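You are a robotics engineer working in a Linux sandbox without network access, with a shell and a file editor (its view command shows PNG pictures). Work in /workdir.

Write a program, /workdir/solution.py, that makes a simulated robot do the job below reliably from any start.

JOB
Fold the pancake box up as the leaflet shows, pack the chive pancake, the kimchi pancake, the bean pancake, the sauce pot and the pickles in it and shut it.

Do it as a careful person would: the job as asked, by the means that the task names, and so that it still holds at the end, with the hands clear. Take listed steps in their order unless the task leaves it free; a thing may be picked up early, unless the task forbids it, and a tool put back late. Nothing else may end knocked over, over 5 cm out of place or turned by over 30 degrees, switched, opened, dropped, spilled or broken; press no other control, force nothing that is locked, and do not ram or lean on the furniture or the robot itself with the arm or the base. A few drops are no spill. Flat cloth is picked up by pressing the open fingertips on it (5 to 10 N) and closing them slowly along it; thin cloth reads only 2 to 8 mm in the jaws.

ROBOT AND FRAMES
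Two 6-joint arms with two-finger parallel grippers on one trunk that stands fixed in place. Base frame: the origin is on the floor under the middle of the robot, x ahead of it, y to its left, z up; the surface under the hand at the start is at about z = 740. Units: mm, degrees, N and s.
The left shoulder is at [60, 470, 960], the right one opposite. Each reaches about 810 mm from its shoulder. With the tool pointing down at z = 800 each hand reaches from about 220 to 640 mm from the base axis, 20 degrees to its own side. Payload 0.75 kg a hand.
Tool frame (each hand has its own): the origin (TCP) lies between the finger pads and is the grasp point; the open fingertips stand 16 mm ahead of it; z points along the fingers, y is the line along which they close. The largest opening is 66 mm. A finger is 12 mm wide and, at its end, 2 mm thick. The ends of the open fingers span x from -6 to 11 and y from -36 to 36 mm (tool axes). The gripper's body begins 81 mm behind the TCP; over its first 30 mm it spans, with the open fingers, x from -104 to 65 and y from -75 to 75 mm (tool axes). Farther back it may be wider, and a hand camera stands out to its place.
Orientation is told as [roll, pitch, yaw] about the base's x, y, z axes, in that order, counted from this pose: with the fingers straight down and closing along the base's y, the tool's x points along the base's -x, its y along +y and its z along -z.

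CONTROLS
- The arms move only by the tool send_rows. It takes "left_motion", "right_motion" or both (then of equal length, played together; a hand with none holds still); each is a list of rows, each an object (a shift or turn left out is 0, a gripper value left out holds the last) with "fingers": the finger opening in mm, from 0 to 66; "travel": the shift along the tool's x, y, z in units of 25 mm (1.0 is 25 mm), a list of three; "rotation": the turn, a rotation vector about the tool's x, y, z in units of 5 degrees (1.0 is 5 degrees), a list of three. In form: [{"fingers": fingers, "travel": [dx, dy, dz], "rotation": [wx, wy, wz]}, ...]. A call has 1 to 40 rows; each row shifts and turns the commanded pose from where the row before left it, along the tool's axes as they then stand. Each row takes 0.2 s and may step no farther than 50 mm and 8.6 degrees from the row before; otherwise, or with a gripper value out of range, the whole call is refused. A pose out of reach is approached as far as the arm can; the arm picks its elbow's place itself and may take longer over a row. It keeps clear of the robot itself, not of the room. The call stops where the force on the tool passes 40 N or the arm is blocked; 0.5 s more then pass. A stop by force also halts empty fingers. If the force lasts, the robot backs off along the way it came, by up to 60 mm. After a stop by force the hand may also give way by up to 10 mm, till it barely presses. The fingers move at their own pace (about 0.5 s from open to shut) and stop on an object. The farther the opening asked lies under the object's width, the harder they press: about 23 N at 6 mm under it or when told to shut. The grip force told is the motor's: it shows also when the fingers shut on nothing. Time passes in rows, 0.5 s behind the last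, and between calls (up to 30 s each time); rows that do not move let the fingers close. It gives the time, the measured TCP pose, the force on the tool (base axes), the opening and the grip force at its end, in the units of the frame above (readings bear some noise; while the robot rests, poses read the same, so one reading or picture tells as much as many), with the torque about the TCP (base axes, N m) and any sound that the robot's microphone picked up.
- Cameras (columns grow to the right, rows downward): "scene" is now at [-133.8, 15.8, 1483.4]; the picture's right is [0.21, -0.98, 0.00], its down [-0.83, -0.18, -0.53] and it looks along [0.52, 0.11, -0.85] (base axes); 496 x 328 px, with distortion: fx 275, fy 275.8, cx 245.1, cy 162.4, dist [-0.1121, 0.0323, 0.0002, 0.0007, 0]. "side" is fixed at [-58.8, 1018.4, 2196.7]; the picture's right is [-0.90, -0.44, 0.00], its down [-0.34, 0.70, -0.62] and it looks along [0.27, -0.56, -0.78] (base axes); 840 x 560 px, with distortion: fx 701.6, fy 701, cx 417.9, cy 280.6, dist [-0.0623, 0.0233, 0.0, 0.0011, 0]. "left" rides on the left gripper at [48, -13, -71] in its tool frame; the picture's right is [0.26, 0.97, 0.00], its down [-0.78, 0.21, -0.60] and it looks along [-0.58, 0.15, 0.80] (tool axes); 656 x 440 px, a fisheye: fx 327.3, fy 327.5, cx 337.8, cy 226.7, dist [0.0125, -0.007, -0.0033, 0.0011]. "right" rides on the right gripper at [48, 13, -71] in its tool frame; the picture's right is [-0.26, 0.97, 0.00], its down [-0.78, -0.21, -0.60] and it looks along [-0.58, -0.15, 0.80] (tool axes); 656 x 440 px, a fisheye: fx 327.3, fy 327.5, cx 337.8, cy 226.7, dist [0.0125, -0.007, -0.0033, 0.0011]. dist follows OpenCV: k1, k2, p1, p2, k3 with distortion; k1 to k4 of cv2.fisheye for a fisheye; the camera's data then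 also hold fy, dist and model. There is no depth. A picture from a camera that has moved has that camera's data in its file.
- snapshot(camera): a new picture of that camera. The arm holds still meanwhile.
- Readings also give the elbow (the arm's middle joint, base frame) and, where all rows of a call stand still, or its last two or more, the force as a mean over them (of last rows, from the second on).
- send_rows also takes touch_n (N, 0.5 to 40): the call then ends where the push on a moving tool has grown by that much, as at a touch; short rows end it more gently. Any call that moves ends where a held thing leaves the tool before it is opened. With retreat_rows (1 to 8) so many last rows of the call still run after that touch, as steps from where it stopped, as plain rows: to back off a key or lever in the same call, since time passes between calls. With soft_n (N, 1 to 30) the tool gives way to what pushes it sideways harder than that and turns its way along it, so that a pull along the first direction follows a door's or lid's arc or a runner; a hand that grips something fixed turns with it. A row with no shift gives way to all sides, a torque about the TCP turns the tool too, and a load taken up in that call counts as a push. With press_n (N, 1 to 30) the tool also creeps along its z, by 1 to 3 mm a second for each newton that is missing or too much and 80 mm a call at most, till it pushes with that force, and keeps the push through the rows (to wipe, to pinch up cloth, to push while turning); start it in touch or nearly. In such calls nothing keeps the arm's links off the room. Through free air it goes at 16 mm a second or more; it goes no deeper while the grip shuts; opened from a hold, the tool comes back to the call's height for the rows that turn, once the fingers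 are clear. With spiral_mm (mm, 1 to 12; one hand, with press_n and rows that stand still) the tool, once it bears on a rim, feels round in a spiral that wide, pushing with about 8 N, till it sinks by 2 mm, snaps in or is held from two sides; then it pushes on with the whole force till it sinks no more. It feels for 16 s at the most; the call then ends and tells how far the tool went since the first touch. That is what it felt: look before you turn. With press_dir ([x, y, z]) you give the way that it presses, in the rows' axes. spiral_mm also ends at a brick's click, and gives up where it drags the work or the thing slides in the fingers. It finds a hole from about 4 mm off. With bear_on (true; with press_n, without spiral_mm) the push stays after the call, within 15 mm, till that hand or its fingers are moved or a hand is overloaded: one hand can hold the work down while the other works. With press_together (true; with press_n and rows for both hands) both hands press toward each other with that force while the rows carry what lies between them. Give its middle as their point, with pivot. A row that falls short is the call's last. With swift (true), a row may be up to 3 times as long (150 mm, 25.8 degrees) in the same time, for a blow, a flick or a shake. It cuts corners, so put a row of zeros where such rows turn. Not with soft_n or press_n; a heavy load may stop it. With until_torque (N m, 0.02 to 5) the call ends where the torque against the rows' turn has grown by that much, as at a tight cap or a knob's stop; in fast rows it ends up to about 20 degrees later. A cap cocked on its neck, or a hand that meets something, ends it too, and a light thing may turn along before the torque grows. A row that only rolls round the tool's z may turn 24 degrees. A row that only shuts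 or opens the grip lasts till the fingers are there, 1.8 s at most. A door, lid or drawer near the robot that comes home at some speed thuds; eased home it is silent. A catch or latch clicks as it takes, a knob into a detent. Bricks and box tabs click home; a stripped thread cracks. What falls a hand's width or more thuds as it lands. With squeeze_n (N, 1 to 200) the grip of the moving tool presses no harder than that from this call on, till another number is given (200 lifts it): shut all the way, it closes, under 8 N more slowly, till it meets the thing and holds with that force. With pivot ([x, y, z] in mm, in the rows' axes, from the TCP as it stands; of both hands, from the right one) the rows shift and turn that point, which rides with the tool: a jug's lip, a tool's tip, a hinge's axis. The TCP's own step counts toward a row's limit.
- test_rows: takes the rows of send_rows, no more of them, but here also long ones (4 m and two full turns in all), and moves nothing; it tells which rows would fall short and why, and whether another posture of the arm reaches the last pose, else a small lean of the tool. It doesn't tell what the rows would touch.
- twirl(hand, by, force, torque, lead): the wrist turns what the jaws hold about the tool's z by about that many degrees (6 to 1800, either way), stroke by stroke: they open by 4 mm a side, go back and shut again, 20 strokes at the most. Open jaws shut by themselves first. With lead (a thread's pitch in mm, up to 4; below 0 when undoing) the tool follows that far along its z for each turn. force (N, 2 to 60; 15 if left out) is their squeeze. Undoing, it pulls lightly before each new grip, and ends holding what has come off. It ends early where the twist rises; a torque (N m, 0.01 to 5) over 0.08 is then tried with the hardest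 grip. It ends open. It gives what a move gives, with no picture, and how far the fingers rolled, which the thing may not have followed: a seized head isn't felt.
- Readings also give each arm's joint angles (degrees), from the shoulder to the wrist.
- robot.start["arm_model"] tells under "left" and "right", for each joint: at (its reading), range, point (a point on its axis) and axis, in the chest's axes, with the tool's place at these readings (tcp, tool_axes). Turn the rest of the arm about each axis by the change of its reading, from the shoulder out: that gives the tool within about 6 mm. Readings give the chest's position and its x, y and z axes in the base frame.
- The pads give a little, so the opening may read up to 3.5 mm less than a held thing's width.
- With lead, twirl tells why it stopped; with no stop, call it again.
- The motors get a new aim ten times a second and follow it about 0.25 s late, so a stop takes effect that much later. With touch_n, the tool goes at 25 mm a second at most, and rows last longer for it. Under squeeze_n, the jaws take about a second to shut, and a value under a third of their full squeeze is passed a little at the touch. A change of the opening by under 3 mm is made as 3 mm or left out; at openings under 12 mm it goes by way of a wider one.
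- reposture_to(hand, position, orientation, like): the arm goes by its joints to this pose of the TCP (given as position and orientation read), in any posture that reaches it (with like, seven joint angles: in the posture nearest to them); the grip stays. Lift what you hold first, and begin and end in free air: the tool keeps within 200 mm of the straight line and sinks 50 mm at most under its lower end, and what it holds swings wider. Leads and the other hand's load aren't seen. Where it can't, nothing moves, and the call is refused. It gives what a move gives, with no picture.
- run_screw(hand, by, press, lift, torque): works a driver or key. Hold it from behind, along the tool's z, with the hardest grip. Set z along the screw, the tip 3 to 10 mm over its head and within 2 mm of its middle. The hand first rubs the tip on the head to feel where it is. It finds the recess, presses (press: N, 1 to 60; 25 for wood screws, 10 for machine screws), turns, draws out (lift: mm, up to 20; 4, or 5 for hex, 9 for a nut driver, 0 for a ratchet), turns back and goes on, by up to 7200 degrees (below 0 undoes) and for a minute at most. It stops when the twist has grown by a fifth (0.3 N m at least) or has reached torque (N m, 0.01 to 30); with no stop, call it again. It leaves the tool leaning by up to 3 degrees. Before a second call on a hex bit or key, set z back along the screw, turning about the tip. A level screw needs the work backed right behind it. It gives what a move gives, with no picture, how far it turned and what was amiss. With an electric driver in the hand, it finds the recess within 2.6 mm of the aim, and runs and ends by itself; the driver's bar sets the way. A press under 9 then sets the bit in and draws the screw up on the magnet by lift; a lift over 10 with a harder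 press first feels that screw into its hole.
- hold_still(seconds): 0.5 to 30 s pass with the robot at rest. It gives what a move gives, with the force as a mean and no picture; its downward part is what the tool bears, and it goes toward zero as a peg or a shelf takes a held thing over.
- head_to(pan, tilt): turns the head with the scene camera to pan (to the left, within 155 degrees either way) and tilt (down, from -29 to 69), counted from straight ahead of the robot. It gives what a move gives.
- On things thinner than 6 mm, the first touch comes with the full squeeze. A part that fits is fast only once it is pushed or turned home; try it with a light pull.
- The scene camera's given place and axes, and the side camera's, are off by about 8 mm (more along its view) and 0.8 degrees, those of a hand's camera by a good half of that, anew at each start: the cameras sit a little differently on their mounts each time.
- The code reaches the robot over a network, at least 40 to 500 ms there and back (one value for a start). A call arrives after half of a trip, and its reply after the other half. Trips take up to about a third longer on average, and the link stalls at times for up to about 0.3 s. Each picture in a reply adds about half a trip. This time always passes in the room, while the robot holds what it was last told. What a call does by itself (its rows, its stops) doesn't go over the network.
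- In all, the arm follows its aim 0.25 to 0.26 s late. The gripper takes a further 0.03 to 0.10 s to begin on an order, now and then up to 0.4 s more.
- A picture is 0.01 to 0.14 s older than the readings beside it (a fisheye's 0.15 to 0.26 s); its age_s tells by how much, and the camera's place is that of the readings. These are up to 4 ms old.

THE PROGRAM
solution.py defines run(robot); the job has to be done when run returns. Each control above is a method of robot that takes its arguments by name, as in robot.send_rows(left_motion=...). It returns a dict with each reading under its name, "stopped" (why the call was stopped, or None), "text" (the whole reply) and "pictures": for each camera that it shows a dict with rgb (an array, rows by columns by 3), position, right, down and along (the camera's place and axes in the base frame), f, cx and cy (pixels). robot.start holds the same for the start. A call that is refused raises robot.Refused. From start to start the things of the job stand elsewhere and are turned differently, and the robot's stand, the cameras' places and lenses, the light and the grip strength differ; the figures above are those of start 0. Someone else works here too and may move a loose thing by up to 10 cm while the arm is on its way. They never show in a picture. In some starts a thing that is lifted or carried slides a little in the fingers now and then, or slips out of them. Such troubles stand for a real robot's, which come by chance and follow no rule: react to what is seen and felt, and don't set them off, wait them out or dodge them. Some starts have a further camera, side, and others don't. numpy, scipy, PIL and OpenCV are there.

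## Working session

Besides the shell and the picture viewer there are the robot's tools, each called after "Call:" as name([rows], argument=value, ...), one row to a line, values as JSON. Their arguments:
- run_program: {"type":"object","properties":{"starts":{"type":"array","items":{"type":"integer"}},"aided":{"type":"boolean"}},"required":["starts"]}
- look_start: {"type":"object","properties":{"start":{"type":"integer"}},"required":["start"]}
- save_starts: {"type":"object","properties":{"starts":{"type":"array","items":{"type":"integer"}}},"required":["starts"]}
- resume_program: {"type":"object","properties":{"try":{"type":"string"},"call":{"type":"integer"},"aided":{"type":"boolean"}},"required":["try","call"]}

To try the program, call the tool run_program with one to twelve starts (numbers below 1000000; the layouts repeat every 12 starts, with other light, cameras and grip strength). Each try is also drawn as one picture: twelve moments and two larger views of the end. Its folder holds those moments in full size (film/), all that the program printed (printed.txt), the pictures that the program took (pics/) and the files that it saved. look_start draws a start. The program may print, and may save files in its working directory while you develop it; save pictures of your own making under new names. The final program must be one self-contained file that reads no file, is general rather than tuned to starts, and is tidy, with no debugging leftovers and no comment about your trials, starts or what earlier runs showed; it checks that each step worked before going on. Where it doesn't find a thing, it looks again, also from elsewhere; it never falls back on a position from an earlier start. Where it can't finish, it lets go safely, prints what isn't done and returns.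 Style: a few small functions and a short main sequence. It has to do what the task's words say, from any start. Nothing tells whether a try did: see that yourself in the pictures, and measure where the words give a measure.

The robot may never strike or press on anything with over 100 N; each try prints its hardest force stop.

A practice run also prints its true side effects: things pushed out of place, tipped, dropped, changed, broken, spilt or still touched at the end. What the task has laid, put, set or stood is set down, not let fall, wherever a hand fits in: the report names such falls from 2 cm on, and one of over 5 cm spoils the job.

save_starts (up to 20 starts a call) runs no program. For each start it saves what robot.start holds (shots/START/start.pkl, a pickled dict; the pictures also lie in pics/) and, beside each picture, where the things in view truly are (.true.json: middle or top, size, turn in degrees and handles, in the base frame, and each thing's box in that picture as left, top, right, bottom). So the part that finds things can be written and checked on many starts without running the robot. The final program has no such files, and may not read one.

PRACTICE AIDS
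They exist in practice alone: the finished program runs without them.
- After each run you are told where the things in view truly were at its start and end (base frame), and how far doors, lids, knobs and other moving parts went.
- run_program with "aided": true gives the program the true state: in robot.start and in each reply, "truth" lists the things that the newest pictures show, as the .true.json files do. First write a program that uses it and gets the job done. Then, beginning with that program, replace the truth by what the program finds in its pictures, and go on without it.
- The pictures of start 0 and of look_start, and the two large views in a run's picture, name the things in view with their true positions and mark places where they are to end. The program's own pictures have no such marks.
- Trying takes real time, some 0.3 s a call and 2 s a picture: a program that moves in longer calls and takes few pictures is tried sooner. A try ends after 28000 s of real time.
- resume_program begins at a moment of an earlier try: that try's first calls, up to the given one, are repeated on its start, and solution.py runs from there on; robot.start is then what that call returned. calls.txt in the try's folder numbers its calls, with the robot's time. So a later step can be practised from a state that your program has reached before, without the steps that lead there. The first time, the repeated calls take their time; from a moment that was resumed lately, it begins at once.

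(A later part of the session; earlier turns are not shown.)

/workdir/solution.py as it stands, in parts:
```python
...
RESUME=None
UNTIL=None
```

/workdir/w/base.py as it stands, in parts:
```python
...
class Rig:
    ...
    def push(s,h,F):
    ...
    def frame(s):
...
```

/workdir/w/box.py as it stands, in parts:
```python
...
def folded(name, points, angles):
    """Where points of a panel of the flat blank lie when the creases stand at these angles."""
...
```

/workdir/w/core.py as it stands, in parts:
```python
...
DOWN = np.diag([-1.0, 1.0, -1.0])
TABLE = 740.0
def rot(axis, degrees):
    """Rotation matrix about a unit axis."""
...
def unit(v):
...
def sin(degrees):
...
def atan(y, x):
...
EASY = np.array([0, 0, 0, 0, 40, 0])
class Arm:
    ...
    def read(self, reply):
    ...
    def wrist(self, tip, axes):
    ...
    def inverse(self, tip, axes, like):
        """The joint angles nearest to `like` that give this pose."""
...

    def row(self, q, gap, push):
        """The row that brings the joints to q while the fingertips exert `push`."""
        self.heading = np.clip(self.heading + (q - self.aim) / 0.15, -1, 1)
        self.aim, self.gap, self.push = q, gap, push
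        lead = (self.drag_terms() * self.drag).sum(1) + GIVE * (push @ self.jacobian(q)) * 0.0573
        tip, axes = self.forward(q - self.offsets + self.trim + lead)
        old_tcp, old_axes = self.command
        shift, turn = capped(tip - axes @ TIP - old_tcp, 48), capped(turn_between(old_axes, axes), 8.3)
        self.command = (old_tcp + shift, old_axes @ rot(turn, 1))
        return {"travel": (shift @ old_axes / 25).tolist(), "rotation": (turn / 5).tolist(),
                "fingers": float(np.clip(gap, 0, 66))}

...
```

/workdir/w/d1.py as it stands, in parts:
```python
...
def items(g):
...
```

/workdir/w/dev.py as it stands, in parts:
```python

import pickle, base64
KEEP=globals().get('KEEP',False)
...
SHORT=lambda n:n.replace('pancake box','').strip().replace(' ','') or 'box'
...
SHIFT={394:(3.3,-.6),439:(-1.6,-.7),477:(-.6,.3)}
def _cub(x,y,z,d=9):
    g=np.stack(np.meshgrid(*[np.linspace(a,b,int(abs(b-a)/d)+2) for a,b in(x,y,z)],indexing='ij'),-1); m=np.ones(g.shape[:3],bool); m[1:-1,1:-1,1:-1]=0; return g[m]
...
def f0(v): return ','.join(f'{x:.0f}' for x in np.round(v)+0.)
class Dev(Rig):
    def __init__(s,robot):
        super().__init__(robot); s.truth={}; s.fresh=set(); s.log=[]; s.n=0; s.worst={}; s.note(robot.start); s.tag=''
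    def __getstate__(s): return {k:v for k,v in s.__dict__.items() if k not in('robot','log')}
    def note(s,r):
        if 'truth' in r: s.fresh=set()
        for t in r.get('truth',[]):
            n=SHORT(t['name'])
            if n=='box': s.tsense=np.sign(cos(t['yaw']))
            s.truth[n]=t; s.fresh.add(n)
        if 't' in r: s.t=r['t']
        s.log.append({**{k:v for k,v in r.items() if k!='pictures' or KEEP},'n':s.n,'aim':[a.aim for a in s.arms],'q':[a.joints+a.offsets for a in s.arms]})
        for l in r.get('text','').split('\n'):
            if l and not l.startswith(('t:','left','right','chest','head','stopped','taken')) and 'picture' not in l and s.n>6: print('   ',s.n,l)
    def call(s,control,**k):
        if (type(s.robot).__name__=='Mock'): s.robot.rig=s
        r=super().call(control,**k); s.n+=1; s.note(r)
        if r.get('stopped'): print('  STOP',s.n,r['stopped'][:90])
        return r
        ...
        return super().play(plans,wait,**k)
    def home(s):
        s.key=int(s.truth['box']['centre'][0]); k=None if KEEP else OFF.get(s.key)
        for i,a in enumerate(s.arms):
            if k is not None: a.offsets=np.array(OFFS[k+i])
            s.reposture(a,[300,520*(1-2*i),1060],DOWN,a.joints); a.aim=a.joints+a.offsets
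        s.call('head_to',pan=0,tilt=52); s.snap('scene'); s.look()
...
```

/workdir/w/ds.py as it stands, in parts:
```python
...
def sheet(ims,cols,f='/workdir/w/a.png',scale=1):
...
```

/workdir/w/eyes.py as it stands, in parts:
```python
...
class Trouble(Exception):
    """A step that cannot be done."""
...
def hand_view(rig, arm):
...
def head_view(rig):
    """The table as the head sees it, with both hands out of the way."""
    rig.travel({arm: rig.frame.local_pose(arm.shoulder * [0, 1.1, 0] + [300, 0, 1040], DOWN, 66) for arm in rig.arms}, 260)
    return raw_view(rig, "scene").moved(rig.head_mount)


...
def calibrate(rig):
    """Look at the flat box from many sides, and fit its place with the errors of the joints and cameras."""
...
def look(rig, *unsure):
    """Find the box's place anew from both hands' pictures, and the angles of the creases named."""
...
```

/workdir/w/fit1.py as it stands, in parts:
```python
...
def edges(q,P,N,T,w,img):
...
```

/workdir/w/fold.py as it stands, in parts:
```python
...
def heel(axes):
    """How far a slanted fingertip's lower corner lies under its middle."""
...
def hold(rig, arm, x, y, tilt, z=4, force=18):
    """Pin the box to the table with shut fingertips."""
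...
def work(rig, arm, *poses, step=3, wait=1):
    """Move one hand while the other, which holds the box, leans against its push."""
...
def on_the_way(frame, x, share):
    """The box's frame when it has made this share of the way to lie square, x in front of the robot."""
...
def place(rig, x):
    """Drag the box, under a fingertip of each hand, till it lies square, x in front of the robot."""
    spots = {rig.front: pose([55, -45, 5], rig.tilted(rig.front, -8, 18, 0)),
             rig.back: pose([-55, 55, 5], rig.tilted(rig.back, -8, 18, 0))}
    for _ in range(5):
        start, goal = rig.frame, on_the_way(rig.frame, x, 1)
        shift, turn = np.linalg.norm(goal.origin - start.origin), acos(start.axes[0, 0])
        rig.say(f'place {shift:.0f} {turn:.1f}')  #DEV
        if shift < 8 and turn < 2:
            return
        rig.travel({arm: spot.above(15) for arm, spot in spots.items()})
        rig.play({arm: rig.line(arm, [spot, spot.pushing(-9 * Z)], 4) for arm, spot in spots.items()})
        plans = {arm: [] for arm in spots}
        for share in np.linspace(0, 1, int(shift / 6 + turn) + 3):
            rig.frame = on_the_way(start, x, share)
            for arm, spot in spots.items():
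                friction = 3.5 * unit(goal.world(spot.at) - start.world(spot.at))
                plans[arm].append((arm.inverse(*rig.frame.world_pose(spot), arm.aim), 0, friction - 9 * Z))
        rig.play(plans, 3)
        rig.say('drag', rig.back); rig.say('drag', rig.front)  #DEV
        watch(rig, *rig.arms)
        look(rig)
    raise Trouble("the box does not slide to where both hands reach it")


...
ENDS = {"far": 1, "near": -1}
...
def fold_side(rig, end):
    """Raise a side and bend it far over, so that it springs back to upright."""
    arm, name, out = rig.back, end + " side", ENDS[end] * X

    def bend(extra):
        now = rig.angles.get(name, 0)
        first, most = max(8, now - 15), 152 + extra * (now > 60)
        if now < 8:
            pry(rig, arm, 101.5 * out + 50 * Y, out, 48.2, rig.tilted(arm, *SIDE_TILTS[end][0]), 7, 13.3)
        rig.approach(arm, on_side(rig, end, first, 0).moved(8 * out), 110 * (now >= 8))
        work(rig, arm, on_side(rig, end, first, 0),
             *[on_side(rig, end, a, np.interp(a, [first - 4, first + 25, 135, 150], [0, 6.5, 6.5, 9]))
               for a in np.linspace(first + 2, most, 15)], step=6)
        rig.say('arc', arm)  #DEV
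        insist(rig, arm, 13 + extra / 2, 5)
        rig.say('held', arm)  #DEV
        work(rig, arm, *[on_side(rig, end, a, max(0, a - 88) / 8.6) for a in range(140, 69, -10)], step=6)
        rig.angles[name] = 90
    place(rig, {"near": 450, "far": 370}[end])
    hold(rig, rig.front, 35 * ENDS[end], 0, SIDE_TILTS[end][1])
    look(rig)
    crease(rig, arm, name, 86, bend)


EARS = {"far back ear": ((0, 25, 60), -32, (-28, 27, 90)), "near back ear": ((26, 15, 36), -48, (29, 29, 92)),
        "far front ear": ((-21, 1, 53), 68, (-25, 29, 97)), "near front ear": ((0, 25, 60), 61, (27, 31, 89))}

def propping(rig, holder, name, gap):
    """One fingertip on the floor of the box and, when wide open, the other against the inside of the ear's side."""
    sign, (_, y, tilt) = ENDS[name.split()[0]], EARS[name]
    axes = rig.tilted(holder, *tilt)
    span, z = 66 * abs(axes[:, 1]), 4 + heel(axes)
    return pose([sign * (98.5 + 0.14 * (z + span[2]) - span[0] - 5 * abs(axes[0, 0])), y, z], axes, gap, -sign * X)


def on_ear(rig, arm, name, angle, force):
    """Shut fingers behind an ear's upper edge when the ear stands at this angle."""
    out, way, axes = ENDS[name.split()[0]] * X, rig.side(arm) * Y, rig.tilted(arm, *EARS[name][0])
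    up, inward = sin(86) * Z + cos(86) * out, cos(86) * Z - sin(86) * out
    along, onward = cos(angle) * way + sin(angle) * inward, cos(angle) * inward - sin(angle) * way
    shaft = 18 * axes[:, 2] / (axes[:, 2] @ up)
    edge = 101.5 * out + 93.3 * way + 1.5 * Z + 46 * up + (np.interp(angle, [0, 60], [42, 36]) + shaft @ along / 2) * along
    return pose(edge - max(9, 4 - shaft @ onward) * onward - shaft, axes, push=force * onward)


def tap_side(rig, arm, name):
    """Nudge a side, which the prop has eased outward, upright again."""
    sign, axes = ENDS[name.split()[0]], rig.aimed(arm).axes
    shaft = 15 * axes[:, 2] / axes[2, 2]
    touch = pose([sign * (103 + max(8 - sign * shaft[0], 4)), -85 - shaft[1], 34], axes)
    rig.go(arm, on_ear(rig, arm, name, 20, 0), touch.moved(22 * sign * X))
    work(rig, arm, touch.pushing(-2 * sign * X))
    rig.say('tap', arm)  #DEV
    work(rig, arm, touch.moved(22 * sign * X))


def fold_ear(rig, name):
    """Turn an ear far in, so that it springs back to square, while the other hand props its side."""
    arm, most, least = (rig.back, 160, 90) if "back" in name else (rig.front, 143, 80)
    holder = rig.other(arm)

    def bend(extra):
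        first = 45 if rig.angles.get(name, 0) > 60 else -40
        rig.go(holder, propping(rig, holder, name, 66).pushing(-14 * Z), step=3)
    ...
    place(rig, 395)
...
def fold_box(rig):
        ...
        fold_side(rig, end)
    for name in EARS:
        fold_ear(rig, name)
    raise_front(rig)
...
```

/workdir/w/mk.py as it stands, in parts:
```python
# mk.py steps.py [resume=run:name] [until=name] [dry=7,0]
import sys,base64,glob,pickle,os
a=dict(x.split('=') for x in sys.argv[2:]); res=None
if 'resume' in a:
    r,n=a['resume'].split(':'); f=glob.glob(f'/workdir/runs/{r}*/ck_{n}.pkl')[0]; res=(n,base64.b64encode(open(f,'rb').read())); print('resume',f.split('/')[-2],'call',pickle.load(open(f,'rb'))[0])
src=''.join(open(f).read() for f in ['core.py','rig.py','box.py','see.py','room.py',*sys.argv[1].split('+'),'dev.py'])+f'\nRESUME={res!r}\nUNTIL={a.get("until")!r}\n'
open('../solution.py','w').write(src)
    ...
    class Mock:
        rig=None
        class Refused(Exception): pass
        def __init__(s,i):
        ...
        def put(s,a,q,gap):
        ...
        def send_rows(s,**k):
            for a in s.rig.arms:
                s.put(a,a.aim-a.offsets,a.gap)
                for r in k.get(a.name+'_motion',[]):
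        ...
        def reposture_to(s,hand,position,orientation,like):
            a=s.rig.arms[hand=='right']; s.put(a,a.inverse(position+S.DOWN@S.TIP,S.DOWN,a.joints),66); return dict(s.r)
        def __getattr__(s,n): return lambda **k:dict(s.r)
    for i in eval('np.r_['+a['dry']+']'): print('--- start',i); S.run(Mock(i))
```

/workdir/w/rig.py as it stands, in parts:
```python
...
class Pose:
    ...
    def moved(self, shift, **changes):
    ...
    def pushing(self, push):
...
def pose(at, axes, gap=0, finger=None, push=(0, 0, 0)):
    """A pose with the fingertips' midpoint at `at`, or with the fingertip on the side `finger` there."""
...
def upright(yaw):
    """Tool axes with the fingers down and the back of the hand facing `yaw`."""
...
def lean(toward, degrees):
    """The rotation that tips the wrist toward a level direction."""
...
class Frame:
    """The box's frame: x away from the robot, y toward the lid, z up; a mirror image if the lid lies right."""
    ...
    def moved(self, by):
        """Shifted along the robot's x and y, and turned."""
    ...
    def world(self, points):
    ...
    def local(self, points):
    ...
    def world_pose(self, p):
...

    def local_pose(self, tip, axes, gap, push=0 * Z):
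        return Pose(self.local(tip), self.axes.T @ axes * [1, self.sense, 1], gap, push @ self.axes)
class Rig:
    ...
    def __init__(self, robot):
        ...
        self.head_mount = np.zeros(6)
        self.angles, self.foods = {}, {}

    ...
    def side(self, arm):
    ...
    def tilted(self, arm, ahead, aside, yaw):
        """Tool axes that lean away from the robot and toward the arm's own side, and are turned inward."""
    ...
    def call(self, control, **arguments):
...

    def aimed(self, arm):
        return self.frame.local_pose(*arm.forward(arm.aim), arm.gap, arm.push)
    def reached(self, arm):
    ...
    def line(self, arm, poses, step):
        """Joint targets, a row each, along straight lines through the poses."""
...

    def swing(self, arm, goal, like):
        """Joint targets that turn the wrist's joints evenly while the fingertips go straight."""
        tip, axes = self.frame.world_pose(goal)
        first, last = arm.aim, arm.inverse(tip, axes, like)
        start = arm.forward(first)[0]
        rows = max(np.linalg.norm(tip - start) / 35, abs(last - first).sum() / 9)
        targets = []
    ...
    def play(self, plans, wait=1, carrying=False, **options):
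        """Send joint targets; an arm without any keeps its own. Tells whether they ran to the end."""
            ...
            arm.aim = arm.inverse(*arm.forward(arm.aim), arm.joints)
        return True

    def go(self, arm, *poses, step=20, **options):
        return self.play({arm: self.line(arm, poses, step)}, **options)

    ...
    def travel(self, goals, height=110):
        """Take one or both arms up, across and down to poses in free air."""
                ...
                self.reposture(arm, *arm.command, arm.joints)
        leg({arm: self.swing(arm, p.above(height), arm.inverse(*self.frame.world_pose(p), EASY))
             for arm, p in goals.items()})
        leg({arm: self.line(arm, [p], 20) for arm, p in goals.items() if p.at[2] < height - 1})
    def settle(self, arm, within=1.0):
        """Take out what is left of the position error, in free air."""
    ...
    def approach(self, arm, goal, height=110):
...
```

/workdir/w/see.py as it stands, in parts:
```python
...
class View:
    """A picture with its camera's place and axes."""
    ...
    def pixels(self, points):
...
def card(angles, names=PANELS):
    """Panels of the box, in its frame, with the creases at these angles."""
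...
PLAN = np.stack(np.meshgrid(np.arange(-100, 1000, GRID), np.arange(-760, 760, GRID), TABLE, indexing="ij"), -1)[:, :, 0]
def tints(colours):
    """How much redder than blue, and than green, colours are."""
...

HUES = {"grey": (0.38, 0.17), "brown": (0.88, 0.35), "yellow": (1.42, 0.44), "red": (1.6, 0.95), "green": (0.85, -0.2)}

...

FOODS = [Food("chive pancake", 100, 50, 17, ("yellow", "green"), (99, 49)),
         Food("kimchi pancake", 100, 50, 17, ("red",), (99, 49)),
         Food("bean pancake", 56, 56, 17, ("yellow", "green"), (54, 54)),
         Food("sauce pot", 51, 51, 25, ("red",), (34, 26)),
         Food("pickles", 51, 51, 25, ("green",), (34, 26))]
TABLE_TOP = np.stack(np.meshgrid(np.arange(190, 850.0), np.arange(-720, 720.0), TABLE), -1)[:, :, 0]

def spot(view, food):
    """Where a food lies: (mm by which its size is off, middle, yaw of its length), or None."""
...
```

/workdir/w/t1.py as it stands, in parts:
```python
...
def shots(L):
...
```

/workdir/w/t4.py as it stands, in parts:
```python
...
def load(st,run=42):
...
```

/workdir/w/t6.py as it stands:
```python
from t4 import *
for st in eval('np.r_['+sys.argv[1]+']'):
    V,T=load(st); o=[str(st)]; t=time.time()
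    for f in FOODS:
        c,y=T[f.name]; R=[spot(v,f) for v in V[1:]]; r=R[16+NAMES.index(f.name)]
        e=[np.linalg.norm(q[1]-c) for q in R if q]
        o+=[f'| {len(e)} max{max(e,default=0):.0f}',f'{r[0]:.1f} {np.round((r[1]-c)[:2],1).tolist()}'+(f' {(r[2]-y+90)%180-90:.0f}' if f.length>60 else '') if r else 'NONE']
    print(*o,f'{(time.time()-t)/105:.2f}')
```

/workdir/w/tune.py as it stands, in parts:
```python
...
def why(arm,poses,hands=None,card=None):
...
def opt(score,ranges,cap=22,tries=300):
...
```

```bash
cd /workdir/w; python3 - <<'E'
s=open('fold.py').read()
a=s.index('EARS = {'); b=s.index('def propping')
s=s[:a]+'EAR_TILTS = {"far": ((7, 28, 71), (-27, 20, 90)), "near": ((27, 15, 35), (29, 28, 92))}\n\n\n'+s[b:]
s=s.replace('''def propping(rig, holder, name, gap):''','''def propping(rig, holder, end, gap):''').replace("against the inside of the ear's side","against the inside of a side")
s=s.replace('''    sign, (_, y, tilt) = ENDS[name.split()[0]], EARS[name]
    axes = rig.tilted(holder, *tilt)
''','''    sign, y, axes = ENDS[end], 52 * rig.side(holder), rig.tilted(holder, *EAR_TILTS[end][1])
''')
s=s.replace("on_ear(rig, arm, name,","on_ear(rig, arm, end,").replace("propping(rig, holder, name,","propping(rig, holder, end,").replace("tap_side(rig, arm, name)","tap_side(rig, arm, end)")
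s=s.replace("ENDS[name.split()[0]] * X, rig.side(arm) * Y, rig.tilted(arm, *EARS[name][0])","ENDS[end] * X, rig.side(arm) * Y, rig.tilted(arm, *EAR_TILTS[end][0])").replace("sign, axes = ENDS[name.split()[0]], rig.aimed","sign, axes = ENDS[end], rig.aimed")
s=s.replace("def fold_ear(rig, name):","def fold_ear(rig, arm, end):").replace('''    arm, most, least = (rig.back, 160, 90) if "back" in name else (rig.front, 143, 80)''','''    name, most, least = (end + " back ear", 160, 90) if arm is rig.back else (end + " front ear", 143, 80)''')
s=s.replace('''    for name in EARS:
        fold_ear(rig, name)''','''    for arm in (rig.back, rig.front):
        for end in ENDS:
            fold_ear(rig, arm, end)''').replace('"near": 450','"near": 460').replace("shift < 8 and","shift < 7 and")
open('fold.py','w').write(s)
s=open('see.py').read()
a=s.index('def spot(')
s=s[:a]+'''def showing(view, hues, darkest=40):
    """The view with its picture turned into 1 where it has one of these hues, and 0 elsewhere."""
    colours = cv2.GaussianBlur(view.picture["rgb"].astype(np.float32), (0, 0), 0.7)
    warm, ruddy = tints(colours)
    nearest = np.argmin([(warm - a) ** 2 + (ruddy - b) ** 2 for a, b in HUES.values()], 0)
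    marks = np.isin(list(HUES), hues)[nearest] & (colours.max(-1) > darkest)
    return View({**view.picture, "rgb": marks}, view.origin, view.axes)


def spot(view, food, floor=0):
    """Where a food lies: its middle, the yaw of its length, and the mm by which its size is off; or None."""
    top, marked = view.pixels(TABLE_TOP + (floor + food.height) * Z), showing(view, food.hues)
    patch = marked.colours(top) > 0.5
    if food.patch[0] > food.length - 10:
        patch &= marked.colours(view.pixels(TABLE_TOP + (floor + 4) * Z)) > 0.5
    patch = cv2.morphologyEx(np.uint8(patch), cv2.MORPH_CLOSE, np.ones((5, 5)))
    plain, found = showing(view, ("grey", "brown"), 65).colours(top), []
    for contour in cv2.findContours(patch, cv2.RETR_EXTERNAL, cv2.CHAIN_APPROX_NONE)[0]:
        (x, y), (a, b), yaw = cv2.minAreaRect(contour)
        off = abs(np.array([max(a, b), min(a, b)]) - food.patch)
        if (off < 0.22 * np.array(food.patch)).all() and cv2.contourArea(contour) > 0.68 * a * b:
            ring = np.int32(contour[:, 0] + 5 * unit(contour[:, 0] - (x, y)))
            if plain.take(ring @ [1, patch.shape[1]], mode="clip").mean() > 0.5:
                found.append((TABLE_TOP[0, 0] + (x, y, floor), yaw + 90 * (b > a), off.max()))
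    return min(found, key=lambda place: place[2], default=None)
'''
s=s.replace('''17, ("yellow", "green"), (54, 54))''','''17, ("yellow",), (53, 53))''').replace("(99, 49)","(98, 48)").replace('"green": (0.85, -0.2)','"green": (0.72, -0.13)')
open('see.py','w').write(s)
s=open('t6.py').read()
s=s.replace("q[1]-c","q[0]-c").replace("{r[0]:.1f} {np.round((r[1]-c)[:2],1).tolist()}","{r[2]:.1f} far{max([np.linalg.norm(v.origin-c) for v,q in zip(V[1:],R) if q]):.0f}").replace("(r[2]-y","(r[1]-y"); open('t6.py','w').write(s)
E
python3 t6.py 12:18 > o1.txt & python3 t6.py 18:24 > o2.txt; wait; cat o1.txt o2.txt
cat > t7.py <<'E'
from t4 import *
L=log(42,19); arms,S=shots(L); rnd=np.random.default_rng(0)
for k in(0,1):
    s=S[1+k]; tip,R,_=s[3]; o,A=R.T@(s[1].origin-tip),R.T@s[1].axes
    m=np.max([x[1].picture['rgb'][...,0] for x in S[1+k:17:2]],0)>85; m=cv2.erode(np.uint8(m),np.ones((25,25)),borderValue=0)
    sg=1-2*k; C=np.c_[rnd.uniform(270,730,3000),sg*rnd.uniform(170,640,3000),np.full(3000,757)]; yaw=rnd.uniform(0,180,3000)
    G=np.array([(a,b,0) for a in(-1,-.3,.3,1) for b in(-1,1)])*([42,20,0] if k==0 else [20,20,0]); P=np.array([c+G@rot(Z,y).T for c,y in zip(C,yaw)])
    cands=[]
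    for x in range(270,640,40):
      for y in range(220,620,50):
        for z in(170,220):
          for t in(0,12,25):
            ax=lean(-X,t)@DOWN; at=np.array([x,sg*y,740+z]); q=arms[k].inverse(at,ax,EASY)
            if np.linalg.norm(arms[k].wrist(at,ax))>565 or q[4]>115 or q[4]<15: continue
            v=View({**s[1].picture,'rgb':m},at+ax@o,ax@A)
            cands.append(((x,y,z,t),(v.colours(v.pixels(P))>.5).all(1)&(np.linalg.norm(C-v.origin,axis=1)<(400 if k==0 else 350))))
    seen=np.zeros(3000,bool)
    for i in range(8):
        c,ok=max(cands,key=lambda c:(c[1]|seen).sum()); seen|=ok; print(c,round(seen.mean(),2),end='; ')
    print()
E
python3 t7.py
```

```text
12 | 1 max3 1.5 far204 0 | 2 max2 0.7 far220 0 | 4 max5 2.0 far593 | 1 max0 1.9 far206 | 3 max1 0.7 far317 0.11
13 | 1 max3 1.5 far201 0 | 1 max1 0.3 far201 1 | 4 max7 1.4 far529 | 1 max4 1.5 far201 | 3 max3 0.8 far290 0.11
14 | 2 max3 1.0 far247 -0 | 1 max5 0.7 far201 0 | 4 max7 2.0 far459 | 1 max1 2.3 far204 | 1 max2 1.0 far203 0.12
15 | 1 max4 1.5 far208 0 | 5 max5 0.9 far436 1 | 6 max16 2.0 far682 | 1 max4 1.2 far211 | 1 max2 0.7 far210 0.11
16 | 1 max1 1.7 far203 -0 | 1 max6 0.6 far204 0 | 6 max5 2.0 far599 | 1 max2 2.1 far206 | 1 max3 0.9 far203 0.12
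17 | 3 max4 1.3 far233 0 | 2 max7 0.7 far253 -0 | 5 max11 2.0 far619 | 1 max3 1.4 far196 | 1 max3 0.5 far196 0.11
18 | 3 max6 1.0 far253 1 | 3 max11 0.2 far466 1 | 6 max12 2.0 far546 | 1 max5 0.9 far195 | 1 max6 0.2 far197 0.11
19 | 1 max2 0.7 far196 -0 | 1 max3 1.0 far199 -1 | 8 max6 2.8 far574 | 1 max0 1.1 far192 | 3 max2 0.5 far315 0.10
20 | 2 max2 1.2 far245 -0 | 1 max1 1.1 far201 -1 | 3 max4 2.0 far235 | 1 max1 1.0 far207 | 2 max1 0.5 far321 0.11
21 | 2 max5 1.2 far259 0 | 2 max3 1.0 far244 -0 | 4 max9 3.0 far639 | 1 max2 1.4 far192 | 2 max5 0.7 far372 0.11
22 | 1 max3 1.1 far203 0 | 1 max4 1.1 far202 1 | 4 max9 2.1 far512 | 1 max1 1.9 far205 | 1 max2 0.8 far205 0.11
23 | 2 max4 0.6 far491 0 | 1 max2 1.2 far198 0 | 1 max4 2.1 far199 | 2 max4 1.4 far232 | 2 max4 0.5 far289 0.11
(470, 370, 220, 0) 0.3; (350, 220, 170, 0) 0.54; (510, 420, 220, 25) 0.73; (270, 370, 220, 25) 0.84; (590, 470, 170, 25) 0.9; (270, 220, 220, 0) 0.95; (510, 320, 220, 25) 0.98; (270, 570, 220, 0) 0.99; 
(430, 370, 170, 0) 0.32; (550, 420, 170, 25) 0.55; (350, 270, 170, 0) 0.74; (470, 370, 170, 25) 0.83; (270, 420, 170, 0) 0.9; (630, 420, 170, 25) 0.95; (470, 420, 170, 0) 0.97; (550, 220, 170, 25) 0.99; 
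```

```bash
cd /workdir/w; sed -i 's/np.ones((5, 5)))/np.ones((9, 9)))/' see.py; cat > pack.py <<'E'


# ---------------------------------------------------------------- the food

LOOKOUTS = [(470, 370, 200, 0), (350, 250, 180, 0), (530, 420, 190, 25), (270, 400, 190, 0), (400, 520, 190, 10),
            (550, 240, 180, 25), (610, 450, 170, 25), (380, 370, 190, 10), (270, 570, 200, 0), (270, 220, 200, 0),
            (320, 60, 200, 10), (420, 80, 200, 15)]
ANY_YAW = range(0, 180, 10)


def survey(rig, foods):
    """Look over the table with both hands till these foods have been seen."""
    missing = list(foods)
    for x, y, z, pitch in LOOKOUTS:
        goals = {arm: rig.at([x, y * np.sign(arm.shoulder[1]), TABLE + z], lean(-X, pitch) @ DOWN, 66)
                 for arm in rig.arms if y > 150 or arm is rig.front}
        rig.travel({arm: goal.above(headroom(rig, arm) + 20) for arm, goal in goals.items()}, headroom(rig, rig.back))
        for view in [hand_view(rig, arm) for arm in goals]:
            for food in list(missing):
                if place_seen := spot(view, food):
                    rig.foods[food] = place_seen[:2]
                    missing.remove(food)
        if not missing:
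            return
    raise Trouble(f"the {missing[0].name} is not to be seen")


def headroom(rig, arm):
    """How high an arm's fingertips must go to pass over the box."""
    return 235 if arm is rig.back and rig.angles.get("back") else 80 if rig.angles else 50


def grip_for(arm, middle, yaws, pitch):
    """The easiest tool axes of this pitch that reach a spot with the jaws along one of the yaws, or None."""
    options = []
    for axes in [upright(yaw + half) @ rot(Y, -pitch) for yaw in yaws for half in (0, 180)]:
        tips = middle, middle + 100 * Z
        q = np.max([abs(arm.inverse(tip, axes, EASY)) for tip in tips], 0)
        if max(np.linalg.norm(arm.wrist(tip, axes)) for tip in tips) < 582 and q[1] < 68 and q[4] < 120 and q[5] < 150:
            options.append((q[3] + q[5], axes))
    return min(options, key=lambda option: option[0], default=(0, None))[1]


def yaws_of(food, yaw):
    return [yaw] if food.length > food.width else ANY_YAW


def locate(rig, arm, food):
    """Find a food from close above, starting where it was last seen."""
    for _ in range(5):
        middle, yaw = rig.foods[food]
        grips = (grip_for(arm, middle, yaws, pitch) for yaws in (yaws_of(food, yaw), ANY_YAW) for pitch in range(0, 49, 8))
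        axes = next((axes for axes in grips if axes is not None), None)
        if axes is None:
            raise Trouble(f"the {food.name} lies out of reach")
        above = rig.at(middle + 95 * Z + 22 * axes[:, 0] - 40 * axes[:, 2] * [1, 1, 0], axes, 66)
        far = np.linalg.norm((above.at - rig.aimed(arm).at)[:2]) > 60
        rig.travel({arm: above}, headroom(rig, arm) if far else 80)
        place_seen = spot(hand_view(rig, arm), food, 3 * (abs(rig.frame.local(middle)) < 100).all())
        rig.say(f'locate {food.name} {place_seen and (place_seen[0] - middle, round(place_seen[2], 1))}')  #DEV
        if not place_seen:
            survey(rig, [food])
            continue
        rig.foods[food] = place_seen[:2]
        if np.linalg.norm(place_seen[0] - middle) < 25 and place_seen[2] < 5:
            return place_seen[:2]
    raise Trouble(f"the {food.name} is not to be seen clearly")


def carry(rig, arm, food, goal, yaws, steepest):
    """Pick a food up and set it down at `goal`. Tells whether the arm reaches both places."""
    middle, yaw = rig.foods[food]
    for pitch in range(0, steepest + 1, 4):
        take, leave = grip_for(arm, middle, yaws_of(food, yaw), pitch), grip_for(arm, goal, yaws, pitch)
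        if take is not None and leave is not None:
            break
    else:
        return False
    depth = max(food.height - 14, 3 + heel(take))
    start, end = (rig.at(at + depth * Z + 8 * axes[:, 2] * [1, 1, 0], axes, 0) for at, axes in ((middle, take), (goal, leave)))
    rig.approach(arm, start.moved(25 * Z, gap=66), 60)
    rig.go(arm, start.moved(0, gap=66), step=8)
    rig.say(f'down {pitch}', arm)  #DEV
    rig.go(arm, start, wait=8, squeeze_n=4)
    rig.say('grip', arm)  #DEV
    height = headroom(rig, arm)
    held = (abs(arm.opening - food.width + 2) < 6 and rig.go(arm, start.above(height), step=12, carrying=True)
            and rig.play({arm: rig.swing(arm, end.above(height), 20)}, carrying=True)
            and rig.go(arm, end.above(65), step=15, carrying=True) and arm.opening > food.width - 12)
    rig.say(f'carried {held}', arm); rig.truly([hand_view(rig, arm)], [], False)  #DEV
    if held:
        rig.settle(arm)
        rig.go(arm, end.moved(10 * Z), step=8)
        rig.go(arm, end, step=3, wait=2)
        rig.foods[food] = goal, atan(leave[1, 0], leave[0, 0])
        rig.say('set', arm)  #DEV
    loose = rig.aimed(arm).moved(0, gap=food.width + 6 if held else 66)
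    rig.go(arm, loose, wait=4, squeeze_n=200)
    rig.go(arm, loose.above(70), step=10)
    return True


def rake(rig, arm, food):
    """Draw a food that lies too far off for a grip nearer, with both fingertips behind it."""
    middle, yaw = rig.foods[food]
    away = unit((middle - arm.shoulder) * [1, 1, 0])
    if food.length > food.width:
        away = max((rot(Z, yaw + turn) @ X for turn in (0, 90, 180, 270)), key=away.dot)
    axes = upright(atan(away[1], away[0])) @ rot(Y, -34)
    behind = middle + (22 + max(food.width, food.length * abs(away @ rot(Z, yaw) @ X)) / 2) * away + 7 * Z
    rig.approach(arm, rig.at(behind + 25 * Z, axes, 40), 60)
    rig.go(arm, rig.at(behind, axes, 40), rig.at(behind - 100 * away, axes, 40), rig.at(behind - 90 * away, axes, 40), step=6)
    rig.foods[food] = middle - 90 * away, yaw


def work_room(rig):
    """Points of the table that the box passes over, and that the hands come close to as they fold it."""
    frames = [on_the_way(rig.frame, x, share) for x, share in ((460, 0.4), (460, 0.7), (460, 1), (415, 1), (370, 1))]
    hands = on_the_way(rig.frame, 395, 1).world([(x, y, 0) for x in (-40, 20) for y in (-215, 400, 430, 460)])
    return cKDTree(np.vstack([frame.world(card({}).edges[:, 0]) for frame in frames] + [hands]))


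def set_aside(rig, arm, food):
    """Move a food to the nearest free spot within easy reach."""
    spots = PLAN[rig.table]
    room = work_room(rig).query(spots)[0]
    for other, (middle, _) in rig.foods.items():
        if other is not food:
            room = np.minimum(room, np.linalg.norm(spots - middle, axis=1) - other.length / 2)
    reach = np.linalg.norm((spots - arm.shoulder)[:, :2], axis=1)
    cost = (np.linalg.norm(spots - rig.foods[food][0], axis=1) + 30 * np.maximum(0, food.length / 2 + 32 - room)
            + 30 * np.maximum(0, abs(reach - 420) - 130))
    if not carry(rig, arm, food, spots[cost.argmin()], ANY_YAW, 32):
        rake(rig, arm, food)


def arm_for(rig, food):
    return rig.arms[int(rig.foods[food][0][1] < 0)]


def clear_table(rig):
    """Find the food, and move what lies in the way of the folding."""
    survey(rig, FOODS)
    for food in FOODS:
        arm, room = arm_for(rig, food), work_room(rig)

        def in_the_way(middle, yaw):
            half = (food.length - food.width) / 2 * rot(Z, yaw) @ X
            return room.query([middle - half, middle + half])[0].min() < food.width / 2 + 18
        tries = 0
        while in_the_way(*rig.foods[food]) and in_the_way(*locate(rig, arm, food)):
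            if (tries := tries + 1) > 4:
                raise Trouble(f"the {food.name} stays in the way")
            set_aside(rig, arm, food)
            locate(rig, arm, food)


SLOTS = [(42, 31, 90), (-42, 31, 90), (0, -48, 90), (59, -47, 50), (-59, -47, 130)]


def pack(rig, food):
    """Lay a food in its slot in the box; the slots of the long pancakes are on the side of the arm that brings them."""
    arm, (x, y, turn) = arm_for(rig, food), SLOTS[FOODS.index(food)]
    flip = rig.side(arm) if food.height < 20 else -rig.side(arm)
    for _ in range(6):
        watch(rig, *rig.arms)
        look(rig)
        other = rig.other(arm)
        rig.travel({other: rig.aimed(other).moved(90 * rig.side(other) * Y)}, 0)
        goal, way = rig.frame.world([x, flip * y, 3]), rig.frame.axes @ rot(Z, flip * turn) @ X
        locate(rig, arm, food)
        if not carry(rig, arm, food, goal, [atan(way[1], way[0])], 16):
            set_aside(rig, arm, food)
        middle, yaw = locate(rig, arm, food)
        if np.linalg.norm(middle - goal) < 8 and (food.length == food.width or abs(way @ rot(Z, yaw) @ Y) < sin(10)):
            return
    raise Trouble(f"the {food.name} does not get into the box")


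# ---------------------------------------------------------------- shutting

def on_lid(angle):
    """A finger behind the lid, when back wall and lid together have turned by this angle."""
    at = folded("lid", np.array([-40, 295, -2]), {"back": min(angle - 6, 93), "lid": max(6, angle - 93)})
    axes = lean(-X, 10) @ lean(Y, np.interp(angle, [40, 150], [50, 45])) @ DOWN
    return pose(at, axes, np.interp(angle, [150, 163], [66, 0]), Y, np.interp(angle, [140, 145], [0, -3]) * Z)


def lower_lid(rig):
    """Swing the lid over till its wings are inside and its flap is just above the front wall."""
    arm, first = rig.back, rig.angles["back"] + rig.angles["lid"] - 7
    hold(rig, rig.front, 0, -94, (-5, 45, 20), 52, 10)
    rig.travel({arm: on_lid(first).moved(50 * Y)}, 250)
    rig.go(arm, *map(on_lid, np.linspace(first, 100, 12)), step=10)
    rig.go(arm, *map(on_lid, range(105, 141, 5)), step=5)
    rig.say('at140', arm)  #DEV
    lifted = rig.aimed(rig.front).above(66)
    rig.go(rig.front, lifted, lifted.moved(10 * Z - 45 * Y))
    rig.go(arm, *map(on_lid, np.linspace(145, 163, 4)), step=5)
    rig.say('low', arm)  #DEV
    rig.angles.update(back=90, lid=73)


def fork(lid, flap, more=0):
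    """One fingertip on the lid and the other on the flap, when their creases stand at these angles."""
    angles = {"back": 90, "lid": lid, "flap": flap}
    upper, lower = folded("lid", np.array([35, 298, 0]), angles), folded("flap", np.array([35, 350, 0]), angles)
    span = upper - lower
    return pose(upper + Z, lean(-Y, atan(span[2], span[1])) @ DOWN, np.linalg.norm(span) + more, Y)


def tuck_flap(rig):
    """Bend the flap in behind the front wall and press the lid home, with a finger behind the box as a stop."""
    arm, ready = rig.front, fork(73, min(rig.angles["flap"], 75) - 3, 4)
    rig.travel({arm: ready.moved(15 * Z)})
    rig.go(arm, ready, step=8)
    rig.say('fork', arm)  #DEV
    stop = pose([0, 100, 36], rig.aimed(rig.back).axes)
    rig.go(rig.back, rig.aimed(rig.back).above(110), stop.moved([0, 25, 60]), stop.moved(25 * Y), stop.pushing(-2 * Y), step=10)
    work(rig, arm, *[fork(73, flap, -2).pushing((flap - 55) / 8 * Y) for flap in (60, 75, 90, 104)], wait=3)
    rig.say('push', arm)  #DEV
    work(rig, arm, *[fork(lid, flap, -2).pushing([0, 5, -2]) for lid, flap in ((77, 102), (81, 97))], step=2)
    rig.say('in', arm)  #DEV
    work(rig, arm, fork(82, 20).pushing(-3 * Z), fork(90, 0).pushing(-5 * Z), fork(90, 0).pushing(-10 * Z), wait=10)
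    rig.say('press', arm)  #DEV
    rig.play({hand: rig.line(hand, [rig.aimed(hand).above(80).moved(20 * Y)], 10) for hand in rig.arms})
    rig.angles.update(lid=90, flap=90)


def shut(rig):
    watch(rig, *rig.arms)
    look(rig, "back")
    lower_lid(rig)
    watch(rig, rig.front)
    look(rig)
    tuck_flap(rig)
    watch(rig, *rig.arms)
    look(rig, "lid")
    if rig.angles["back"] + rig.angles["lid"] < 177:
        raise Trouble("the lid does not stay down")
E
cat > steps.py <<'E'


def start(rig):
    rig.call("head_to", pan=0, tilt=52)
    if not any(calibrate(rig) for _ in range(3)):
        raise Trouble("the hands' pictures of the box do not agree")
    rig.anchor()

STEPS = [("start", start), ("clear", clear_table), ("nside", fold_side, "near"), ("fside", fold_side, "far"),
         *[(a[0] + e[0] + "ear", lambda rig, a, e: fold_ear(rig, getattr(rig, a), e), a, e) for a in ("back", "front") for e in ENDS],
         ("front", raise_front), ("lock", lock_front), ("back", raise_back), ("fwing", fold_wing, "far"), ("nwing", fold_wing, "near"), ("flap", fold_flap),
         *[(f.name.split()[0], pack, f) for f in FOODS], ("shut", shut)]
E
python3 - <<'E'
s=open('rig.py').read()
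s=s.replace("def swing(self, arm, goal, like):","def swing(self, arm, goal, step=35):").replace("arm.inverse(tip, axes, like)\n        start","arm.inverse(tip, axes, EASY)\n        start").replace("np.linalg.norm(tip - start) / 35, abs(last - first).sum() / 9)","np.linalg.norm(tip - start), 4 * abs(last - first).sum()) / step")
s=s.replace('''self.swing(arm, p.above(height), arm.inverse(*self.frame.world_pose(p), EASY))
             for arm''','''self.swing(arm, p.above(height)) for arm''')
s=s.replace('''    def aimed(self''','''    def at(self, tip, axes, gap):
        """A pose that is given in the robot's frame."""
        return self.frame.local_pose(np.array(tip, float), axes, gap, 0 * Z)

    def aimed(self''').replace("gap, push=0 * Z):","gap, push):").replace("self.angles, self.foods = {}, {}","self.angles, self.foods, self.table = {}, {}, None")
open('rig.py','w').write(s)
s=open('eyes.py').read().replace("rig.frame.local_pose(arm.shoulder","rig.at(arm.shoulder")
s=s.replace('''    return True


def watch''','''    bare = showing(head, ("grey", "brown"), 75).colours(head.moved(rig.head_mount).pixels(PLAN)) * (abs(PLAN[..., 0] - 445) < 195)
    bare = cv2.morphologyEx(cv2.medianBlur(np.uint8(bare > 0.5), 7), cv2.MORPH_CLOSE, np.ones((25, 25)), borderValue=0)
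    rig.table = cv2.erode(bare, np.ones((23, 23))) > 0
    return True


def watch''')
open('eyes.py','w').write(s)
s=open('dev.py').read()
a=s.index('OFF={'); b=s.index('def _cub'); s=s[:a]+s[b:]
a=s.index('    def home(s):')
s=s[:a]+'''    def anchor(s):
        b=s.truth['box']; s.stand=(s.frame.origin.copy(),np.array(b['centre']),atan(-s.frame.axes[0,1],s.frame.axes[1,1])-b['yaw'])
    def mapped(s,c): return s.stand[0]+rot(Z,s.stand[2])@(c-s.stand[1])*[1,1,0]
    def trueframe(s):
        b=s.truth['box']; return Frame(s.mapped(b['centre']),rot(Z,b['yaw']+s.stand[2])@Y)
    def trueangles(s):
        out={}
        for k in s.fresh:
            if 'now' in s.truth[k]:
                n=s.truth[k]['name'][12:].replace('lid ','').replace(' wall','').replace('wall ','')
                for a,b in(('far','right' if s.tsense>0 else 'left'),('near','left' if s.tsense>0 else 'right')): n=n.replace(b,a)
                out[n]=s.truth[k]['now']
        return out
    def truly(s,views,unsure,use=True):
        if s.mock: return s.say('look') if s.worst else None
        rec=dict(step=s.step,n=s.n,views=[(v.picture,v.origin,v.axes) for v in views],unsure=unsure,use=use,prior=(s.frame.origin,s.frame.axes[:,1]),angles=dict(s.angles),push=[bool(a.push.any()) for a in s.arms],q=[(a.joints+a.offsets,a.opening) for a in s.arms]); s.looks.append(rec)
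        if not s.truth: return
        f=s.trueframe(); rec.update(frame=(f.origin,f.axes[:,1]),true=dict(s.known),seen=dict(s.recent),truth=dict(s.truth))
        s.say('look '+' '.join(f'{k}={v:.0f}' for k,v in s.recent.items() if k in unsure or abs(v-s.told.get(k,0))>2.5)); s.told.update({k:v for k,v in s.recent.items() if k in unsure or abs(v-s.told.get(k,0))>2.5})
        if use: s.frame=f; s.angles.update({k:v for k,v in s.recent.items() if k in s.angles})
    def say(s,tag,arm=None):
        o=[f'{s.n} {tag}']
        if arm: a,r=s.aimed(arm),s.reached(arm); o+=['e',f0(r.at-a.at),'P',f0(a.push),'F',f0(arm.force@s.frame.axes),f'g{arm.opening:.0f}']
        if s.stand:
            f=s.trueframe(); d=[*s.frame.local(f.origin)[:2],atan(*(f.axes[:,0]@s.frame.axes)[1::-1]),s.truth['box']['tilt']]
            if max(map(abs,d))>1.5 and not s.mock: o+=['box',f0(d)]
        if s.worst: o+=['!!',s.step]+[f'{k}:{v:.0f}' for k,v in s.worst.items()]
        s.worst={}; s.out(*o)
    def out(s,*o):
        if s.mock: print(*o)
        else: print(*o,file=open('notes.txt','a'))
    def mark(s,name):
        s.say(f'== {name} t={s.t:.0f}'); pickle.dump((s.n,{**s.__getstate__(),'arms':[a.__dict__ for a in s.arms],'frame':s.frame.__dict__,'foods':{f.name:v for f,v in s.foods.items()}}),open(f'ck_{name}.pkl','wb'))
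def run(robot):
    g=Dev(robot); todo=STEPS
    if RESUME:
        name,blob=RESUME; d=pickle.loads(zlib.decompress(base64.b64decode(blob)))[1]
        for a,v in zip(g.arms,d.pop('arms')): a.__dict__.update(v)
        g.frame.__dict__.update(d.pop('frame')); g.__dict__.update(d); g.foods={f:g.foods[f.name] for f in FOODS if f.name in g.foods}; todo=STEPS[[f[0] for f in STEPS].index(name)+1:]
    try:
        for name,f,*args in todo:
            g.step=name; f(g,*args); g.mark(name)
            if name==UNTIL: break
    except Trouble as e: g.say(f'TROUBLE {e}'); print(g.step,'TROUBLE',e)
    finally: pickle.dump(g.log,open('log.pkl','wb')); pickle.dump(g.looks,open('looks.pkl','wb'))
'''
s=s.replace("import pickle, base64","import pickle, base64, zlib").replace("s.worst={}; s.note(robot.start); s.tag=''","s.worst={}; s.looks=[]; s.known={}; s.recent={}; s.told={}; s.stand=None; s.step=''; s.mock=type(robot).__name__=='Mock'; s.note(robot.start)").replace("('robot','log')","('robot','log','looks','mock')")
s=s.replace("        if 't' in r: s.t=r['t']\n","        if 't' in r: s.t=r['t']; s.recent={}\n        if 'truth' in r: s.recent.update(s.trueangles()); s.known.update(s.recent)\n").replace("s.n>6: print('   ',s.n,l)","s.n>6: s.out('   ',s.n,l)").replace("print('  STOP'","s.out('  STOP'").replace("'n':s.n,'aim'","'n':s.n,'step':s.step,'aim'")
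s=s.replace("    def anchor(s):\n","    def anchor(s):\n        if not s.truth: return\n")
open('dev.py','w').write(s)
s=open('mk.py').read()
s=s.replace("base64.b64encode(open(f,'rb').read())","base64.b64encode(zlib.compress(open(f,'rb').read()))").replace("import sys,","import zlib,sys,").replace("'room.py',*","'room.py','eyes.py','fold.py','pack.py',*")
s=s.replace("s.put(a,a.aim-a.offsets,a.gap)","s.put(a,a.aim-a.offsets,max(a.gap,s.wide))").replace("            for a in s.rig.arms:\n","            if 'squeeze_n' in k: s.wide=50 if k['squeeze_n']<20 else 2\n            for a in s.rig.arms:\n").replace("        rig=None\n","        rig=None; wide=2\n").replace("a=s.rig.arms[hand=='right']; s.put(a,a.inverse(position+S.DOWN@S.TIP,S.DOWN,a.joints),66); return","return")
s=s.replace("    for i in eval(","""    def calibrate(g):
        S.head_view(g); b=g.truth['box']; g.frame=S.Frame(b['centre'],S.rot(S.Z,b['yaw'])@S.Y); g.table=(abs(S.PLAN[...,0]-445)<150)&(abs(S.PLAN[...,1])<560); return True
    def spot(g,food,floor=0):
        t=g.truth[S.SHORT(food.name)]
        if g.step=='clear' and g.n<17+int(a.get('long',0)): return None
        return (*g.foods.get(food,(np.array([*t['centre'][:2],740.]),t['yaw'])),0)
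    S.calibrate=calibrate; S.spot=spot; S.hand_view=lambda g,arm:g; S.raw_view=lambda g,c:S.View({},S.X,S.DOWN)
    for i in eval(""")
open('mk.py','w').write(s)
E
cat > dry.sh <<'E'
python3 mk.py "$@" 2>&1 | grep -E '!!|REF|---|resume|Error|line|TROUB|== shut' | sed 's/ e 0,0,0.*!!/ !!/; s/(array.*!!/!!/'
E
sh dry.sh steps.py dry=7
```

```text
--- start 7
35 down 16 !! clear Bleaf:-50
36 grip !! clear Bleaf:-50
39 carried True !! clear Bleaf:-45
50 drag !! nside Freach:2 Fleaf:5 Fq2:3
62 arc !! nside Bplat:43 hands:25
71 drag !! fside hands:9
83 arc !! fside Bq2:3
204 grip !! fwing Breach:5 Bleaf:8
205 twist !! fwing Bleaf:9 Bcard:5
210 look !! fwing Bcard:5
216 squeeze !! fwing Bcard:2
220 look !! fwing Bcard:2
225 twist !! nwing Bcard:5
230 look !! nwing Bcard:5
236 squeeze !! nwing Bcard:6
240 look !! nwing Bcard:8
245 twist !! flap Bcard:1
250 look !! flap Bcard:1
264 carried True !! chive Breach:-6
273 look !! kimchi Breach:8
302 carried True !! bean Breach:-6
313 locate sauce pot !! sauce Fleaf:-22
316 down 32 !! sauce Fleaf:-111
317 grip !! sauce Fleaf:-100
320 carried True !! sauce Fleaf:-95
334 down 4 !! sauce Fleaf:-29
335 grip !! sauce Fleaf:-29
338 carried True !! sauce Fleaf:-24
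379 fork !! shut hands:15
381 push !! shut hands:24
387 look !! shut Freach:-5
387 == shut t=1815
```

```bash
cd /workdir/w
python3 - <<'E'
import json,glob
from t4 import *
D={}
for f in glob.glob('../shots/*/pics/*.true.json'):
    for t in json.load(open(f))['things']:
        if 'leaflet' in t['name']: D[int(f.split('/')[2])%12]=(t['centre'],t['size'],t['yaw'])
print(sorted(D.items()))
ims=[]
for st in range(12,24):
    V,T=load(st); v=V[0]; im=np.uint8(v.colours(v.pixels(PLAN)))
    bare = showing(v, ("grey", "brown"), 75).colours(v.pixels(PLAN)) * (abs(PLAN[..., 0] - 445) < 195)
    bare = cv2.morphologyEx(cv2.medianBlur(np.uint8(bare > 0.5), 7), cv2.MORPH_CLOSE, np.ones((25, 25)), borderValue=0)
    m=cv2.erode(bare, np.ones((23, 23))); cv2.drawContours(im,cv2.findContours(m,cv2.RETR_LIST,1)[0],-1,(0,255,0)); im[::25,15::25]=255; ims.append(im[::-1,::-1][10:215])
sheet(ims,4,scale=1.2)
E
```

```text
[]
```

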